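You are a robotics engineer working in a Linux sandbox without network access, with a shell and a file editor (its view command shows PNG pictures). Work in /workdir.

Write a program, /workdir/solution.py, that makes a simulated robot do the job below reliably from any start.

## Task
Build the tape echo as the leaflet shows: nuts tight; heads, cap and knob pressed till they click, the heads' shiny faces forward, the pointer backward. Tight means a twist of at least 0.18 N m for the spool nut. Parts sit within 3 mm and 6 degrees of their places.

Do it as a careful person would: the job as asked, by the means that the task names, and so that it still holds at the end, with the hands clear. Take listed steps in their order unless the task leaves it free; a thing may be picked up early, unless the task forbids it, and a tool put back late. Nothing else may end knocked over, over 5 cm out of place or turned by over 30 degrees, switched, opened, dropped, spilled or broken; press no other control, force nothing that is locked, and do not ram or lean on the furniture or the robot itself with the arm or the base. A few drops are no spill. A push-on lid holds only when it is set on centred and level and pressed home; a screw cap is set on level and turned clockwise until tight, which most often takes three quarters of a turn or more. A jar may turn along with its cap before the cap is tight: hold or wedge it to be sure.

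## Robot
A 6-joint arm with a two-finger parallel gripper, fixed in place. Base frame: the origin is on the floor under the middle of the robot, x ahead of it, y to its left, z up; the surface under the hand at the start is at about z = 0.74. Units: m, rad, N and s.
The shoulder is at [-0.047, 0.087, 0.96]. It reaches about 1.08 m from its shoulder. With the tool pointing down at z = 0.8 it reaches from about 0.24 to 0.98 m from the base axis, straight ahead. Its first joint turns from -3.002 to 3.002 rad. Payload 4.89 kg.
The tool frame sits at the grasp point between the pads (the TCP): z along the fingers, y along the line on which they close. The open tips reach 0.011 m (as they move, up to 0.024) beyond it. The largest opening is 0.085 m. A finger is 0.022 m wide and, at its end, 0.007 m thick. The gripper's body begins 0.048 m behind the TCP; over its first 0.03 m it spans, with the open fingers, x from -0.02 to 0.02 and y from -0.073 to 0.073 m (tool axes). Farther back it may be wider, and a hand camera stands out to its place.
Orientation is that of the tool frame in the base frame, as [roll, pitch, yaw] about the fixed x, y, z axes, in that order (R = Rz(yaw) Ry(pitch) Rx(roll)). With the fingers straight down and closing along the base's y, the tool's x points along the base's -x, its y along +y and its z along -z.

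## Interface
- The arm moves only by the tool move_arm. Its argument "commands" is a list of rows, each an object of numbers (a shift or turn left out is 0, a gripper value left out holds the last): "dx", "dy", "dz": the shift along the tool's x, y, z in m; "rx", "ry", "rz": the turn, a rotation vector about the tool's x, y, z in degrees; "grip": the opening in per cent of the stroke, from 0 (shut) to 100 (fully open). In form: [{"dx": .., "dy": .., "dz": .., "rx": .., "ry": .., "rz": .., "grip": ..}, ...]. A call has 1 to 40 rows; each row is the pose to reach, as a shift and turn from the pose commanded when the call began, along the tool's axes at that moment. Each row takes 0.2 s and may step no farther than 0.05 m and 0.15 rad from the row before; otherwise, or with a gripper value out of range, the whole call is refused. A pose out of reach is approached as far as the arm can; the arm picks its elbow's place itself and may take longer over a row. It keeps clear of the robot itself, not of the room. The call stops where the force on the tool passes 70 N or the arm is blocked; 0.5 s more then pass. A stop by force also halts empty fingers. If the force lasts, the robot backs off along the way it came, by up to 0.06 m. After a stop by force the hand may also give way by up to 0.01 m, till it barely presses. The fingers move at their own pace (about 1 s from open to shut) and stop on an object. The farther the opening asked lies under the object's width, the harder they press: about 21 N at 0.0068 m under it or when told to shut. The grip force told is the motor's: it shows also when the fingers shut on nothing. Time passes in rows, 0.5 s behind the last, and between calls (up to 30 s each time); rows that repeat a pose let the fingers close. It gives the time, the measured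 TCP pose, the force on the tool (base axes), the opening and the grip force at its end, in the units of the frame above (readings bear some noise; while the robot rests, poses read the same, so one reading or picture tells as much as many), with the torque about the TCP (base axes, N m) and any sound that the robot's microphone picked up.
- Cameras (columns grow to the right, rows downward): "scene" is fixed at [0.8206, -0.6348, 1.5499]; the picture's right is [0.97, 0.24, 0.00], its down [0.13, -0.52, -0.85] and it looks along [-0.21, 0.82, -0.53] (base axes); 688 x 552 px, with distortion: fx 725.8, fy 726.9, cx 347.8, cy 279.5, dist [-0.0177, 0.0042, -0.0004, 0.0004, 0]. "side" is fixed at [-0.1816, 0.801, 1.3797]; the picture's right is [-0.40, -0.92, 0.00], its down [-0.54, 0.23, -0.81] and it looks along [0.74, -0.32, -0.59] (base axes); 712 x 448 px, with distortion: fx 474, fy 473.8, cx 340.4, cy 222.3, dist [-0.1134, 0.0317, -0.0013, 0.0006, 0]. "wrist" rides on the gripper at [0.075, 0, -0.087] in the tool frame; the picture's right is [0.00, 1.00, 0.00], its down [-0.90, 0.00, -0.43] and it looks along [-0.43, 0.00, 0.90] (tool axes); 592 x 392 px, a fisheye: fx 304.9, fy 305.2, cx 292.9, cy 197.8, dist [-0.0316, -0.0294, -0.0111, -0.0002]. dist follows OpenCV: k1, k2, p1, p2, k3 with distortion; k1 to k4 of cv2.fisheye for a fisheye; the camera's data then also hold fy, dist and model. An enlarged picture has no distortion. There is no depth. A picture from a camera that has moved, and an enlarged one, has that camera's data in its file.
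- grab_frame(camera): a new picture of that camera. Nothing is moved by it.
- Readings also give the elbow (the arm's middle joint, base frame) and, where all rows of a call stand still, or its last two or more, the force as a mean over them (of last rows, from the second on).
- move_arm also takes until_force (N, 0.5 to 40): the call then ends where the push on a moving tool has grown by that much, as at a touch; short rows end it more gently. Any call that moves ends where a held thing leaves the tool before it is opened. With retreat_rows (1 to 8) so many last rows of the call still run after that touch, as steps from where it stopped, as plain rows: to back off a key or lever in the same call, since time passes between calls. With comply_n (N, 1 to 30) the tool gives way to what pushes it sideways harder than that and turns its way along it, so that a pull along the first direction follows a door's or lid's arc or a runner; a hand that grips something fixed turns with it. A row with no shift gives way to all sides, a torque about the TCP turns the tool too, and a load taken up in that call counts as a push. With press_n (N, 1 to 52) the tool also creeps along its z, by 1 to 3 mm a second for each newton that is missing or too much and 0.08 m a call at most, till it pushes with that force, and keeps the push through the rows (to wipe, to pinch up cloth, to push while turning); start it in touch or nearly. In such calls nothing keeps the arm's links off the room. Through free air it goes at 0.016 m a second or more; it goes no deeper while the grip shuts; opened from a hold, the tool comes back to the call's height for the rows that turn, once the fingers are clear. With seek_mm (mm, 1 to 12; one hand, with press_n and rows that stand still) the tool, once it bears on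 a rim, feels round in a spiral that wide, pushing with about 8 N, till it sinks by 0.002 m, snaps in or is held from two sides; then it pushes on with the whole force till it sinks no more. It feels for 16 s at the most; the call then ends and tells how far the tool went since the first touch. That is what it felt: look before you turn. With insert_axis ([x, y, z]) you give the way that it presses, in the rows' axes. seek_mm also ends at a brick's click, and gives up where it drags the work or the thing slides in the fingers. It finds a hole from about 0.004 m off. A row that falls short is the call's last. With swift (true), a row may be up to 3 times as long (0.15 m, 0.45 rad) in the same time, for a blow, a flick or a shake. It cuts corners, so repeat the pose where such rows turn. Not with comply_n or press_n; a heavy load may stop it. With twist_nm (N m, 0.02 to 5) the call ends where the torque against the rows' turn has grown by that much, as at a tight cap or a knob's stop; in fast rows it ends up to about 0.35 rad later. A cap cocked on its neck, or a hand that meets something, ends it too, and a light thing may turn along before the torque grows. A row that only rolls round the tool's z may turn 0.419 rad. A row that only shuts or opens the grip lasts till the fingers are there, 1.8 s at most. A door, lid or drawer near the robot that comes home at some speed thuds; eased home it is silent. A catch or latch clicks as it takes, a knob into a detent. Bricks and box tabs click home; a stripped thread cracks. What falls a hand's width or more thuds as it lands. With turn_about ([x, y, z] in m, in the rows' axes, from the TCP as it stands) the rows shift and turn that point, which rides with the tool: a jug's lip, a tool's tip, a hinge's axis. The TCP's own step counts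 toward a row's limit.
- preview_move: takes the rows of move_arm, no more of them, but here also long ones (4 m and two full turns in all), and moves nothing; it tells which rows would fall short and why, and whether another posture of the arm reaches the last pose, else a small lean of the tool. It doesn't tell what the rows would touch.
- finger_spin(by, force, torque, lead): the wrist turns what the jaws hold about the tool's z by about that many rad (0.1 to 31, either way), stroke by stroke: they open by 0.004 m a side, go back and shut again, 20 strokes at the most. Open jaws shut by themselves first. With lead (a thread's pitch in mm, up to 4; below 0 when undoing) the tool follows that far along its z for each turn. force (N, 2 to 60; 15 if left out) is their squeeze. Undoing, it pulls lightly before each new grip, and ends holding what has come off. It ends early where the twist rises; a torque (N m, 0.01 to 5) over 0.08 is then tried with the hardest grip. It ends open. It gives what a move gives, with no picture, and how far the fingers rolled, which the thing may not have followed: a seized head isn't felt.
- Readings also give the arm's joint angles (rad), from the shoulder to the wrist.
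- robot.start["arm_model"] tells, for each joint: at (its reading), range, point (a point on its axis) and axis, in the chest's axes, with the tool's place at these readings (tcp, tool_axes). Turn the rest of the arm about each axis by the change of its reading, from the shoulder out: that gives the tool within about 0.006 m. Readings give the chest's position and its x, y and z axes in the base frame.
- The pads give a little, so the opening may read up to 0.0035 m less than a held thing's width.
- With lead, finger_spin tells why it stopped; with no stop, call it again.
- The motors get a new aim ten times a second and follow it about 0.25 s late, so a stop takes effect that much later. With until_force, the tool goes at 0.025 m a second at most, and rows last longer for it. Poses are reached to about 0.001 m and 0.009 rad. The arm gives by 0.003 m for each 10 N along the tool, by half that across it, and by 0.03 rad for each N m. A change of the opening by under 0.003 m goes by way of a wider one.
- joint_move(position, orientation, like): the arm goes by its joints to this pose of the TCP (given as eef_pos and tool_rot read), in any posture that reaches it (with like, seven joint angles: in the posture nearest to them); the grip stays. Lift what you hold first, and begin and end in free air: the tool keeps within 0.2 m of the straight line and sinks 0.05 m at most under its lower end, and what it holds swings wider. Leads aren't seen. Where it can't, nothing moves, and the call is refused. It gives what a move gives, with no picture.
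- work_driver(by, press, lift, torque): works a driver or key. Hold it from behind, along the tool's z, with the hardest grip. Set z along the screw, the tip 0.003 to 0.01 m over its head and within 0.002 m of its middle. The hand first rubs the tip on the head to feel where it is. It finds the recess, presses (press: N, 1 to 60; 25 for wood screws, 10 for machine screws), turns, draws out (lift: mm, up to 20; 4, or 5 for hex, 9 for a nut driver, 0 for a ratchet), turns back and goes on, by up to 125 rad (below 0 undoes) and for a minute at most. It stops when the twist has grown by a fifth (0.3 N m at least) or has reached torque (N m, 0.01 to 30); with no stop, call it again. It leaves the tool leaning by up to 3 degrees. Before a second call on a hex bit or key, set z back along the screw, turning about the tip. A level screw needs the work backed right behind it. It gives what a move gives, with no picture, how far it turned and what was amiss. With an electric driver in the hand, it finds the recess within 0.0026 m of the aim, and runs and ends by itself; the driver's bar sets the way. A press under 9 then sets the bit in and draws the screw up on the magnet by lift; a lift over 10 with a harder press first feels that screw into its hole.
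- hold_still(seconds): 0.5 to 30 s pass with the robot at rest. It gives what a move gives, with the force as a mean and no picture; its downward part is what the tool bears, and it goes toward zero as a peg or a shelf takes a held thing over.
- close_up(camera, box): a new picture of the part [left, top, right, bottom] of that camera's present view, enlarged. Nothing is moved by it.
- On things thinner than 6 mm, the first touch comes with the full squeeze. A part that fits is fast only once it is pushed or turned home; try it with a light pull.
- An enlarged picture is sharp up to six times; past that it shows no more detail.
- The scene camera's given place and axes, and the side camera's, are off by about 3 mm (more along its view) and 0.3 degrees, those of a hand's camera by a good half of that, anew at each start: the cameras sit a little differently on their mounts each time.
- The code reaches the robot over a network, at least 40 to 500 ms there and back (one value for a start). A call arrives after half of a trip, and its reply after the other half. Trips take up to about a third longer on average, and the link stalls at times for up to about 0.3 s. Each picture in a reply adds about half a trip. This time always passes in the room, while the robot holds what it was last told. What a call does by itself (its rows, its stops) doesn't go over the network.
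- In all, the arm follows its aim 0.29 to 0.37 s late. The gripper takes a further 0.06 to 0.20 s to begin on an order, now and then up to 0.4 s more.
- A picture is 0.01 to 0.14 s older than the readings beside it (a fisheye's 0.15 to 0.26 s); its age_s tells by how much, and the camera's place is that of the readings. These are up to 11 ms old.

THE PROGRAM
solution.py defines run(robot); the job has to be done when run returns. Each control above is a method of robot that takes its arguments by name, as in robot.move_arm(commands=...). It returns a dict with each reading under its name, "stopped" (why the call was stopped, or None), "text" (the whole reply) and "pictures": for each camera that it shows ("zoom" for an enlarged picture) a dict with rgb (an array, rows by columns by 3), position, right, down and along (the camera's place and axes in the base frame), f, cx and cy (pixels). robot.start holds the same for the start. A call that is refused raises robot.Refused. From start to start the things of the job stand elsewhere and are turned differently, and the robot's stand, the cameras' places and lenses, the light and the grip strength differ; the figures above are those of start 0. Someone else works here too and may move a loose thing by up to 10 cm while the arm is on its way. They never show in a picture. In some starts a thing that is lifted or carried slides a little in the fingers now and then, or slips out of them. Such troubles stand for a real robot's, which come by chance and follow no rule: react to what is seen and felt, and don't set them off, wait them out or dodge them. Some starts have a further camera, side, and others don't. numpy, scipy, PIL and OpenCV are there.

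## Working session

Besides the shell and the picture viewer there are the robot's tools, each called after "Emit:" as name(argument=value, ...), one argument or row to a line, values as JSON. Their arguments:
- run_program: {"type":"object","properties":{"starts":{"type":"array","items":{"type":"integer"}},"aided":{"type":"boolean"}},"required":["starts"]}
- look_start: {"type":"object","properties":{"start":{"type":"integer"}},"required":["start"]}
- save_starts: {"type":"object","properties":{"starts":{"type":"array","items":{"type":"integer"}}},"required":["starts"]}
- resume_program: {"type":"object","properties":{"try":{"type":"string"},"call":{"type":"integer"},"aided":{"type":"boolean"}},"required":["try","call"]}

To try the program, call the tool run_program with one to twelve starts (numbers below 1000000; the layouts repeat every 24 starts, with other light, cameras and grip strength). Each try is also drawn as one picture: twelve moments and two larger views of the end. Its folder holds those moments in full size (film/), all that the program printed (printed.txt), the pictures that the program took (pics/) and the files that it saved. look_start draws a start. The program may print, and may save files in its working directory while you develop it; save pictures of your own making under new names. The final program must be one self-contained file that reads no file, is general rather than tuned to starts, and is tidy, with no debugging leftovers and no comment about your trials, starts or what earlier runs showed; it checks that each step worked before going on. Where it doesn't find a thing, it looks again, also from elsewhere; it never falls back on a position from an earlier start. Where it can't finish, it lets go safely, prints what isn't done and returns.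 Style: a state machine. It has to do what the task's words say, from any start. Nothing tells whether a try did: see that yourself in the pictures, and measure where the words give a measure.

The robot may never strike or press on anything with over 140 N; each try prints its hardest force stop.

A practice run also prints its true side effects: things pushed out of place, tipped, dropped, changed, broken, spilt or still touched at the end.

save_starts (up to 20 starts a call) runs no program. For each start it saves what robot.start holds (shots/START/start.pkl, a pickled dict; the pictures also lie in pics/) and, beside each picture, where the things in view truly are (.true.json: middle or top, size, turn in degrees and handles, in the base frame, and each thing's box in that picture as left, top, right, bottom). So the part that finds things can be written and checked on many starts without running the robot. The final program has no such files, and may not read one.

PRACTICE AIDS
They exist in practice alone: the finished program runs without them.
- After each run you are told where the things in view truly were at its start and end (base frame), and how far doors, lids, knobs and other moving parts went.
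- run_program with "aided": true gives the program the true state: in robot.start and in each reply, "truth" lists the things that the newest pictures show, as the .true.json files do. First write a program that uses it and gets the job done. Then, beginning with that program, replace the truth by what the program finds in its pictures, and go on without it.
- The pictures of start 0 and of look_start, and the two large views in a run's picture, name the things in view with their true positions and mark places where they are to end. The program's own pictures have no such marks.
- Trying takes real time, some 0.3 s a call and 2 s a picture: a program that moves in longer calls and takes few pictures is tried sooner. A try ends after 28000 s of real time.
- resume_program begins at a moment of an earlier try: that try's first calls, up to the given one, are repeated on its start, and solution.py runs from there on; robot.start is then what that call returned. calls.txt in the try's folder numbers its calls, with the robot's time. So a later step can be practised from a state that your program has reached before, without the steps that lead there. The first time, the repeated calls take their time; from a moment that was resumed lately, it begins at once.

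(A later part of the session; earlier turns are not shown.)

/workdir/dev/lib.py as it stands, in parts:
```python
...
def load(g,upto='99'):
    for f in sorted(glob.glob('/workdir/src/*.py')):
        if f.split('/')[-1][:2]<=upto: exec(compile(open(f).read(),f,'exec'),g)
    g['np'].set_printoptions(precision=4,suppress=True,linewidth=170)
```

```bash
cd /workdir && wc -l src/*.py && sed -n '36,62p;135,185p' src/65_grasps.py
```

```text
   86 src/00_head.py
  109 src/10_shapes.py
  153 src/20_vision.py
   61 src/30_bench.py
  151 src/40_parts.py
  215 src/45_search.py
  189 src/50_arm.py
   90 src/60_world.py
  177 src/65_grasps.py
 1231 total
            x, y, z = np.abs((high - low) / 2 @ axes)
            if y < 0.035:
                touch = itertools.product(np.arange(MM - x, x, 2 * MM), [y], np.arange(MM - z, z, 2 * MM))
                yield axes, (low + high) / 2, np.array(list(touch))


def candidates(part):
    """All grasps from above that take a part well: tool places, tool axes, widths, widest widths and costs."""
    pitches = turn(np.arange(0, 360, 5)[:, None] * DEG * [0, 1, 0])
    offsets = np.array(list(itertools.product([0, 3, -3, 6, -6, 10, -10, 20, -20], [0], np.arange(-15, 6.1, 1.25)))) * MM
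    found = []
    for axes, middle, touch in pinches(part.kind):
        R = part.pose.R @ axes @ pitches
        for i in np.flatnonzero((R[:, 2, 2] < -0.35) & (np.abs(R[:, 2, 1]) < 0.6)):
            x, half, z = np.moveaxis(touch @ pitches[i] + offsets[:, None], -1, 0)
            inside = np.minimum(PAD - np.abs(x), -z)
            width = 2 * np.where(inside > -1.2 * MM, half, 0).max(1)
            held = (np.clip(inside / (6 * MM), 0, 1) * (2 * half > width[:, None] - 1e-4)).sum(1)
            good = (held > 0) & ((inside > 2 * MM) & (2 * half > width[:, None] - 1e-4)).any(1)
            place = offsets[good] + tip_depth(width[good])[:, None] * UP
            found.append((part.pose(middle) - place @ R[i].T, np.tile(R[i], (good.sum(), 1, 1)), width[good],
                          np.full(good.sum(), 2 * half.max()), held[good], offsets[good]))
    p, R, width, widest, held, offsets = map(np.concatenate, zip(*found))
    lean = np.arccos(np.minimum(-R[:, 2, 2], 1))
    cost = 1.5 * (1 - held / held.max()) + 150 * np.abs(offsets[:, 0]) - 5 * offsets[:, 2] + lean / 3 + lean ** 2 / 2
    return p, R, width, widest, cost



def grasps(world, part, seat, q):
    """Yields grasps for a part, the best first; with no seat, only those that set it down elsewhere."""
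    found = candidates(part)
    rough = hand_balls(found[2].min())
    possible = world.clearance(*found[:2], rough[(rough[:, 3] > 0.03) | (rough[:, 2] > 0.018)][::2], part) > -MM
    if not possible.any():
        return
    p, R, width, widest, cost = (values[possible] for values in found)
    joints = world.kinematics.solve(p, R)
    cost += 0.08 * np.abs(joints - q).max(-1) + np.maximum(np.abs(joints[:, 5]) - 2.7, 0)
    eyes = p + R @ (CAMERA.p - STANDOFF * UP)
    for shape, pose in world.fixtures()[::2]:
        cost += 2 * shape.blocks(pose.local(part.middle() + 0 * eyes), pose.local(eyes))
    axes = part.pose.R.T @ R
    skew = np.arccos(np.clip((-axes[:, 2, 2, None] * part.kind.same[:, 2, 2]).max(1), -1, 1))
    upright = part.kind.slant(part.pose.R, np.eye(3)) < 3 * DEG
    costs = {True: np.full(len(p), np.inf)}
    if seat and (upright or not (seat.clicks or seat.screws)):
        square = (np.abs(axes[:, 1, 1]) > 0.99) | bool(len(part.kind.shape.cylinders))
        costs[True] = np.where(square & (skew < (1 if seat.screws else 11) * DEG), cost + 6 * skew, np.inf)
    for direct, (gap, padding, least) in ((True, ROOMY), (True, SNUG), (False, ROOMY), (False, SNUG),
                                          (True, TIGHT), (False, TIGHT), (False, GRAZING)):
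        if direct not in costs:
            costs[direct] = cost + 4 * set_down_ways(part, p, R, width)[1]
        order = np.argsort(costs[direct])[:np.isfinite(costs[direct]).sum()]
        failures = 0
        for chunk in np.array_split(order, len(order) // 400 + 1):
            room = np.zeros(len(p))
            for shut, wide in set(zip(width[chunk], widest[chunk])):
                some = chunk[(width[chunk] == shut) & (widest[chunk] == wide)]
                room[some] = hand_room(world, p[some], R[some], shut, wide + 2 * gap, padding, part)
            for i in chunk[room[chunk] > least - 1e-5]:
                grasp = Grasp(Pose(p[i], R[i]), part, width[i], widest[i] + 2 * gap, direct)
                if (seatings(world, seat, part, grasp.hold, width[i], q) if direct else
                        resting_places(world, part, grasp.hold, width[i], q)):
                    yield grasp
                failures += 1
                if failures > 60:
                    break
            if failures > 60:
                break
```

```bash
cd /workdir && python3 - <<'E'
import pickle
s=pickle.load(open('shots/5/start.pkl','rb')); print([k for k in s]); print(s.get('stopped'), s['text'][:300])
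L,_=pickle.load(open('runs/011_start0/log.pkl','rb')); print(len(L),[ (z['tag'],z['rgb'].shape) for z in L]); print([k for k in L[0]])
E
grep -n "mean force\|heard" runs/011_start0/solution.py | head; grep -n "stopped" runs/011_start0/printed.txt | cut -c180-520 | head -4; sed -n '/^def run/,$p' runs/011_start0/solution.py; grep -n "finger_spin" -B3 -A2 runs/011_start0/calls.txt
```

```text
['stopped', 'text', 't', 'eef_pos', 'tool_rot', 'ft_force', 'torque', 'finger_gap', 'gripper_force', 'joint angles', 'elbow', 'chest position', 'chest axes', 'pictures', 'arm_model']
None t: 0.0
eef_pos: [0.4227, 0.412, 1.09]
tool_rot: [-3.141, 0.0, 3.141]
ft_force: [0.1, 0.9, 0.1]
torque: [0.0, 0.0, 0.04]
finger_gap: 0.0853
gripper_force: 0.1
joint angles: [0.602, 0.103, 0.0, 1.597, 1.7, 1.571, 0.602]
elbow: [0.0918, 0.0314, 1.3817]
chest position: [0.0, -0.0, 0.96]
chest axes: [[1.
15 [('hover head', (592, 592, 3)), ('pressed head', (592, 592, 3)), ('left head', (592, 592, 3)), ('hover roller', (592, 592, 3)), ('left roller', (592, 592, 3)), ('hover cap', (592, 592, 3)), ('left cap', (592, 592, 3)), ('hover spool', (592, 592, 3)), ('hover nut', (592, 592, 3)), ('spun nut', (592, 592, 3)), ('spun nut', (592, 592, 3)), ('spun nut', (592, 592, 3)), ('spun nut', (592, 592, 3)), ('hover knob', (592, 592, 3)), ('left knob', (592, 592, 3))]
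['position', 'right', 'down', 'along', 'f', 'cx', 'cy', 'age_s', 'rgb', 'tag', 'eef', 'rot', 'gap', 'truth']
ow 9: the force on the tool changed by as much as was asked; the commanded pose now lies on the row's line, as far along as the tool got
rce on the tool changed by as much as was asked; the commanded pose now lies on the row's line, as far along as the tool got
rce on the tool changed by as much as was asked; the commanded pose now lies on the row's line, as far along as the tool got
e force on the tool changed by as much as was asked; the commanded pose now lies on the row's line, as far along as the tool got
def run(robot):
    A=Arm0(robot); t0=time.time()
    # record head
    g=pick(A,[0.504,0.73],0.752,126*DEG-np.pi,0.022)
    T=hover(A,g,(-18,-50,0),np.pi,0.014); zoom(A,T.p-[0,0,0.015],0.03,'hover head')
    A.go(T.moved([0,0,-0.003]),step=0.002,until_force=4); say('touch',A); z(A,T)
    for f in (5,10,20,30):
        A.run([A.aim]*8,press_n=f); say('press %d'%f,A); z(A,T)
    zoom(A,T.p-[0,0,0.015],0.03,'pressed head')
    leave(A,0.022); zoom(A,T.p-[0,0,0.015],0.03,'left head'); print(time.time()-t0)
    # roller
    g=pick(A,[0.663,0.212],0.740,200*DEG,0.022)
    T=hover(A,g,(112,-12,3.7),-90*DEG,0.028); zoom(A,T.p+[0,0,0.005],0.03,'hover roller')
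    A.go(T.moved([0,0,-0.003]),step=0.003,until_force=4); say('touch',A); z(A,T)
    leave(A,0.022); zoom(A,T.p-[0,0,0.015],0.03,'left roller'); print(time.time()-t0)
    # pinch
    g=pick(A,[0.733,0.338],0.752,225*DEG,0.031)
    T=hover(A,g,(66,-47,3.7),-90*DEG,0.033)
    A.go(T.moved([0,0,-0.003]),step=0.003,until_force=4); say('touch',A); z(A,T)
    leave(A,0.031)
    # cap
    g=pick(A,[0.837,0.265],0.752,200*DEG,0.018)
    T=hover(A,g,(66,-47,20),-90*DEG,0.016); zoom(A,T.p,0.03,'hover cap')
    A.go(T.moved([0,0,-0.003]),step=0.002,until_force=4); say('touch',A); z(A,T)
    for f in (5,10,20,30):
        A.run([A.aim]*8,press_n=f); say('press %d'%f,A); z(A,T)
    leave(A,0.018); zoom(A,T.p-[0,0,0.015],0.03,'left cap'); print(time.time()-t0)
    # spool
    g=pick(A,[0.781,0.414],0.752,225*DEG,0.058,lift=0.001)
    T=hover(A,g,(78,46,5),-90*DEG,0.033); zoom(A,T.p+[0,0,0.015],0.045,'hover spool')
    A.go(T.moved([0,0,-0.003]),step=0.003,until_force=4); say('touch',A); z(A,T)
    leave(A,0.058)
    # nut
    g=pick(A,[0.528,0.284],0.740,200*DEG,0.026)
    T=hover(A,g,(78,46,18),-90*DEG,0.019); zoom(A,T.p,0.03,'hover nut')
    A.go(T.moved([0,0,-0.003]),step=0.002,until_force=3); say('touch',A); z(A,T)
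    for i in range(4):
        t1=time.time(); A.note(robot.finger_spin(by=6.3,force=20,torque=0.25,lead=1.0)); A.aim=A.pose; say('spin',A); z(A,T); print(time.time()-t1)
        zoom(A,T.p-[0,0,0.01],0.03,'spun nut')
    leave(A,0.03)
    # knob
    g=pick(A,[0.878,0.293],0.752,48*DEG+np.pi,0.024,lift=0.004)
    T=hover(A,g,(0,50,3),np.pi,0.016); zoom(A,T.p,0.03,'hover knob')
    A.go(T.moved([0,0,-0.003]),step=0.002,until_force=4); say('touch',A); z(A,T)
    for f in (5,10,20,30):
        A.run([A.aim]*8,press_n=f); say('press %d'%f,A); z(A,T)
    leave(A,0.024); zoom(A,T.p-[0,0,0.015],0.03,'left knob')
    print(time.time()-t0)
120-120 221.4 s move_arm
121-121 221.8 s close_up
122-122 224.3 s move_arm
123:123 254.6 s finger_spin
124-124 254.9 s close_up
125:125 285.3 s finger_spin
126-126 285.6 s close_up
127:127 316.2 s finger_spin
128-128 316.5 s close_up
129:129 347.0 s finger_spin
130-130 347.4 s close_up
131-131 349.5 s move_arm
```

```bash
cd /workdir && cp solution.py dev/old_collect.py && cat > solution.py <<'E'
import numpy as np, time
def run(robot):
    last=[robot.start]
    def say(tag,r):
        last[0]=r
        extra=[l for l in r['text'].split('\n') if not l.startswith(('joint','elbow','chest','truth','tool_rot','eef','ft_f','torque','finger_gap','gripper','t:'))]
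        print(tag,'t %.1f'%r['t'],'p',np.round(np.array(r['eef_pos'])*1000,1),'roll %.2f'%r['joint angles'][6],'F',r['ft_force'],'T',r['torque'],'gap %.1f'%(r['finger_gap']*1000),r['gripper_force'],' | '.join(extra)[:200])
        return r
    def roll(by,step,grip,rest=0,**kw):
        n=int(np.ceil(abs(by)/step)); rows=[dict(rz=float(np.degrees(by*(i+1)/n)),grip=grip) for i in range(n)]
        return robot.move_arm(commands=(rows+rows[-1:]*rest)[:40],**kw)
    print(list(robot.start))
    r=say('start',robot.move_arm(commands=[dict(grip=42)]*2)); print(list(r))
    for k in range(6):
        t0=time.time()
        say('back',roll(-2.9-last[0]['joint angles'][6],0.41,42))
        say('shut',robot.move_arm(commands=[dict(grip=0)]))
        r=say('turn',roll(2.9-last[0]['joint angles'][6],0.41,0,twist_nm=0.15)); print('real',round(time.time()-t0,1))
        if r['stopped']: break
        say('open',robot.move_arm(commands=[dict(grip=42)]))
        say('down',robot.move_arm(commands=[dict(dz=0.0009)]))
    for i in range(3): say('still',robot.hold_still(seconds=0.5))
    say('open',robot.move_arm(commands=[dict(grip=42)]))
    say('back',roll(-2.0-last[0]['joint angles'][6],0.41,42))
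    say('shut',robot.move_arm(commands=[dict(grip=0)]))
    for i in range(8): say('creep',roll(0.06,0.03,0))
    say('slip',roll(0.6,0.05,0))
    say('slip',roll(0.6,0.05,0))
    say('open',robot.move_arm(commands=[dict(grip=42)]))
    for tq in (0.25,0.5):
        say('spin %.2f'%tq,robot.finger_spin(by=1.0,force=20,torque=tq,lead=1.0)); print(last[0]['text'][-300:])
E
```

```text
(no output)
```

Emit:
resume_program(
  try="011_start0",
  call=129,
  aided=true,
)

```text
start 0: the program ran to its end; ended at 315 s after 38 calls; force stops 0; side effects: none; picture: runs/016_start0/film.png
truly, at the start (base frame, m): head cover middle [0.418, 0.792, 0.761], turned 128.0 degrees; guide roller middle [0.898, 0.355, 0.76], turned 162.0 degrees; guide roller middle [0.816, 0.348, 0.76], turned -138.0 degrees; guide roller middle [0.663, 0.212, 0.748], turned -50.0 degrees; capstan sleeve middle [0.809, 0.173, 0.749], turned -30.0 degrees; pinch roller middle [0.733, 0.338, 0.76], turned -165.0 degrees; full spool middle [0.269, 0.676, 0.755], turned -151.0 degrees; empty spool middle [0.781, 0.414, 0.758], turned -45.0 degrees; erase head middle [0.593, 0.346, 0.756], turned 100.0 degrees; record head middle [0.504, 0.73, 0.762], turned 126.0 degrees; play head middle [0.499, 0.824, 0.75], turned -133.0 degrees; roller cap middle [0.837, 0.265, 0.759], turned 133.0 degrees; spool nut middle [0.535, 0.786, 0.746], turned -25.0 degrees; spool nut middle [0.528, 0.284, 0.746], turned -64.0 degrees; speed knob middle [0.878, 0.293, 0.761], turned 48.0 degrees
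truly, at the end (base frame, m): head cover middle [0.418, 0.793, 0.761], turned 128.0 degrees; guide roller middle [0.898, 0.355, 0.76], turned 162.0 degrees; guide roller middle [0.816, 0.348, 0.76], turned -138.0 degrees; guide roller middle [0.676, 0.418, 0.814], turned -24.0 degrees; capstan sleeve middle [0.809, 0.173, 0.749], turned -30.0 degrees; pinch roller middle [0.618, 0.426, 0.814], turned -167.0 degrees; full spool middle [0.269, 0.676, 0.755], turned -151.0 degrees; empty spool middle [0.693, 0.483, 0.814], turned -48.0 degrees; erase head middle [0.593, 0.346, 0.756], turned 101.0 degrees; record head middle [0.557, 0.483, 0.813], turned -45.0 degrees; play head middle [0.499, 0.824, 0.75], turned -133.0 degrees; roller cap middle [0.618, 0.426, 0.831], turned 156.0 degrees; spool nut middle [0.535, 0.786, 0.746], turned -25.0 degrees; spool nut middle [0.528, 0.284, 0.746], turned -64.0 degrees; speed knob middle [0.878, 0.293, 0.761], turned 48.0 degrees; tape echo deck middle [0.605, 0.506, 0.793], turned -45.0 degrees
-0.2] T [-0.02, 0.01, -0.03] gap 35.9 0.1 mean force: [-0.02, 0.05, -0.1]
back t 287.6 p [690.  481.7 858.9] roll -2.00 F [0.9, -1.1, -0.1] T [0.03, 0.0, 0.02] gap 35.9 0.0 
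shut t 289.4 p [690.3 481.8 858.8] roll -2.00 F [0.5, -0.3, 0.0] T [0.04, -0.01, -0.01] gap 0.0 17.3 mean force: [-0.13, -0.05, 0.23]
creep t 290.9 p [690.3 481.7 858.1] roll -1.94 F [0.5, 0.0, 0.1] T [0.02, 0.0, 0.01] gap 0.0 17.4 
creep t 292.3 p [690.3 481.8 858.2] roll -1.88 F [-0.4, 0.1, 0.7] T [0.0, -0.05, 0.01] gap 0.0 17.0 
creep t 293.7 p [690.7 481.  858.2] roll -1.82 F [-0.3, -0.1, 0.0] T [0.03, -0.02, 0.03] gap 0.0 17.1 
creep t 295.1 p [691.4 481.2 857.6] roll -1.76 F [0.1, 0.5, 1.3] T [0.01, -0.03, 0.01] gap 0.0 16.9 
creep t 296.5 p [691.3 481.2 857.6] roll -1.71 F [0.0, -0.1, -0.3] T [-0.01, -0.01, -0.02] gap 0.0 16.9 
creep t 297.9 p [690.5 481.1 858. ] roll -1.64 F [0.4, -0.1, 0.4] T [0.03, 0.02, 0.0] gap 0.0 16.9 
creep t 299.4 p [689.5 480.6 858.1] roll -1.58 F [0.0, 0.2, -0.4] T [0.01, 0.01, -0.03] gap 0.0 16.7 
creep t 300.8 p [690.6 481.2 857.9] roll -1.52 F [-0.5, 0.1, -0.5] T [0.01, 0.01, 0.02] gap 0.0 17.1 
slip t 304.2 p [689.4 481.3 857.9] roll -0.92 F [-0.2, -0.1, -0.6] T [0.01, 0.03, -0.02] gap 0.0 17.0 
slip t 307.6 p [690.7 482.  857.9] roll -0.32 F [0.1, 0.4, -0.5] T [0.0, -0.01, 0.0] gap 0.0 17.2 
open t 309.4 p [690.7 482.1 857.9] roll -0.32 F [0.7, -0.2, -0.6] T [-0.04, 0.0, 0.01] gap 35.9 0.1 mean force: [-0.22, -0.08, 0.18]
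spin 0.25 t 312.5 p [690.7 482.1 857.9] roll -0.32 F [-0.3, 0.9, 0.0] T [-0.01, 0.02, 0.02] gap 0.3 16.9 mean force: [0.07, -0.22, -0.11] | fingers rolled: 0.0 | strokes: 0 | stopped: the jaws are shut, and hold nothing
: 0.0003
gripper_force: 16.9
joint angles: [0.482, 0.84, 0.0, 1.11, 1.957, 1.566, -0.321]
elbow: [0.3362, 0.1503, 1.2431]
chest position: [0.0, -0.0001, 0.9599]
chest axes: [[1.0, 0.0, 0.0], [0.0, 1.0, 0.0], [0.0, 0.0, 1.0]]
fingers rolled: 0.0
strokes: 0
stopped: the jaws are shut, and hold nothing
spin 0.50 t 315.1 p [690.7 482.1 857.9] roll -0.32 F [0.7, -0.3, -0.6] T [0.01, -0.03, -0.02] gap 0.3 17.1 mean force: [-0.12, 0.01, -0.05] | fingers rolled: 0.0 | strokes: 0 | stopped: the jaws are shut, and hold nothing
: 0.0003
gripper_force: 17.1
joint angles: [0.482, 0.84, 0.0, 1.11, 1.957, 1.566, -0.321]
elbow: [0.3362, 0.1503, 1.2431]
chest position: [0.0, -0.0001, 0.9599]
chest axes: [[1.0, 0.0, 0.0], [0.0, 1.0, 0.0], [0.0, 0.0, 1.0]]
fingers rolled: 0.0
strokes: 0
stopped: the jaws are shut, and hold nothing
```

```bash
cd /workdir && head -12 runs/016_start0/printed.txt | cut -c1-330; sed -n '100,135p' runs/016_start0/calls.txt; echo; sed -n '105,124p' runs/011_start0/calls.txt
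```

```text
['stopped', 'text', 't', 'eef_pos', 'tool_rot', 'ft_force', 'mean force', 'torque', 'finger_gap', 'gripper_force', 'joint angles', 'elbow', 'chest position', 'chest axes', 'fingers rolled', 'strokes', 'truth', 'pictures', 'arm_model']
start t 232.1 p [690.7 481.4 859.2] roll -0.29 F [-0.5, -0.9, 0.3] T [0.01, 0.01, 0.04] gap 36.0 0.0 mean force: [-0.06, 0.13, -0.11]
['stopped', 'text', 't', 'eef_pos', 'tool_rot', 'ft_force', 'mean force', 'torque', 'finger_gap', 'gripper_force', 'joint angles', 'elbow', "joints allow a turn about the tool's z of", 'chest position', 'chest axes', 'truth', 'pictures']
back t 234.5 p [690.7 481.5 859.5] roll -2.90 F [1.0, -0.5, 0.2] T [0.01, -0.01, 0.04] gap 36.0 0.0 
shut t 236.3 p [690.7 481.6 859.4] roll -2.90 F [0.1, 0.4, -0.4] T [-0.02, 0.0, 0.0] gap 0.0 17.2 mean force: [0.39, -0.06, 0.11]
turn t 240.3 p [689.8 481.3 858.7] roll 2.90 F [0.7, -0.7, -0.1] T [0.03, -0.01, 0.01] gap 0.0 17.3 
real 10.0
open t 242.1 p [689.9 481.2 858.8] roll 2.90 F [-0.4, 0.4, -0.4] T [0.02, 0.03, -0.01] gap 36.0 0.0 mean force: [0.07, 0.07, -0.15]
down t 243.3 p [689.9 481.2 858.8] roll 2.90 F [-0.2, -0.1, 0.0] T [-0.01, 0.01, 0.02] gap 36.0 0.0 
back t 247.3 p [690.1 480.8 858.2] roll -2.91 F [-0.1, 0.4, 0.1] T [0.03, 0.01, 0.02] gap 36.0 0.2 
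shut t 249.1 p [690.2 481.2 857.8] roll -2.90 F [0.3, 0.0, 0.2] T [-0.01, 0.01, 0.0] gap 0.2 16.9 mean force: [-0.17, 0.12, 0.3]
turn t 253.1 p [690.6 481.5 858.2] roll 2.90 F [1.8, 0.1, -0.4] T [0.0, -0.01, 0.02] gap 0.2 16.9 
100 181.1 s move_arm
101 182.4 s move_arm
102 182.8 s close_up
103 185.4 s move_arm
104 187.0 s move_arm
105 188.7 s move_arm
106 190.1 s move_arm
107 192.5 s move_arm
108 194.5 s move_arm
109 196.9 s move_arm
110 198.3 s move_arm
111 199.7 s move_arm
112 201.1 s move_arm
113 203.0 s move_arm
114 205.7 s move_arm
115 208.3 s move_arm
116 209.9 s move_arm
117 211.3 s move_arm
118 212.8 s move_arm
119 214.0 s move_arm
120 215.4 s move_arm
121 215.8 s close_up
122 218.9 s move_arm
123 221.5 s finger_spin
124 221.7 s close_up
125 224.3 s finger_spin
126 224.5 s close_up
127 227.2 s finger_spin
128 227.3 s close_up
129 230.1 s finger_spin
130 232.1 s move_arm
131 234.5 s move_arm
132 236.3 s move_arm
133 240.3 s move_arm
134 242.1 s move_arm
135 243.3 s move_arm

105 194.4 s move_arm
106 195.8 s move_arm
107 198.4 s move_arm
108 200.4 s move_arm
109 202.8 s move_arm
110 204.2 s move_arm
111 205.6 s move_arm
112 207.0 s move_arm
113 208.8 s move_arm
114 211.6 s move_arm
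115 214.2 s move_arm
116 215.8 s move_arm
117 217.2 s move_arm
118 218.6 s move_arm
119 220.0 s move_arm
120 221.4 s move_arm
121 221.8 s close_up
122 224.3 s move_arm
123 254.6 s finger_spin
124 254.9 s close_up
```

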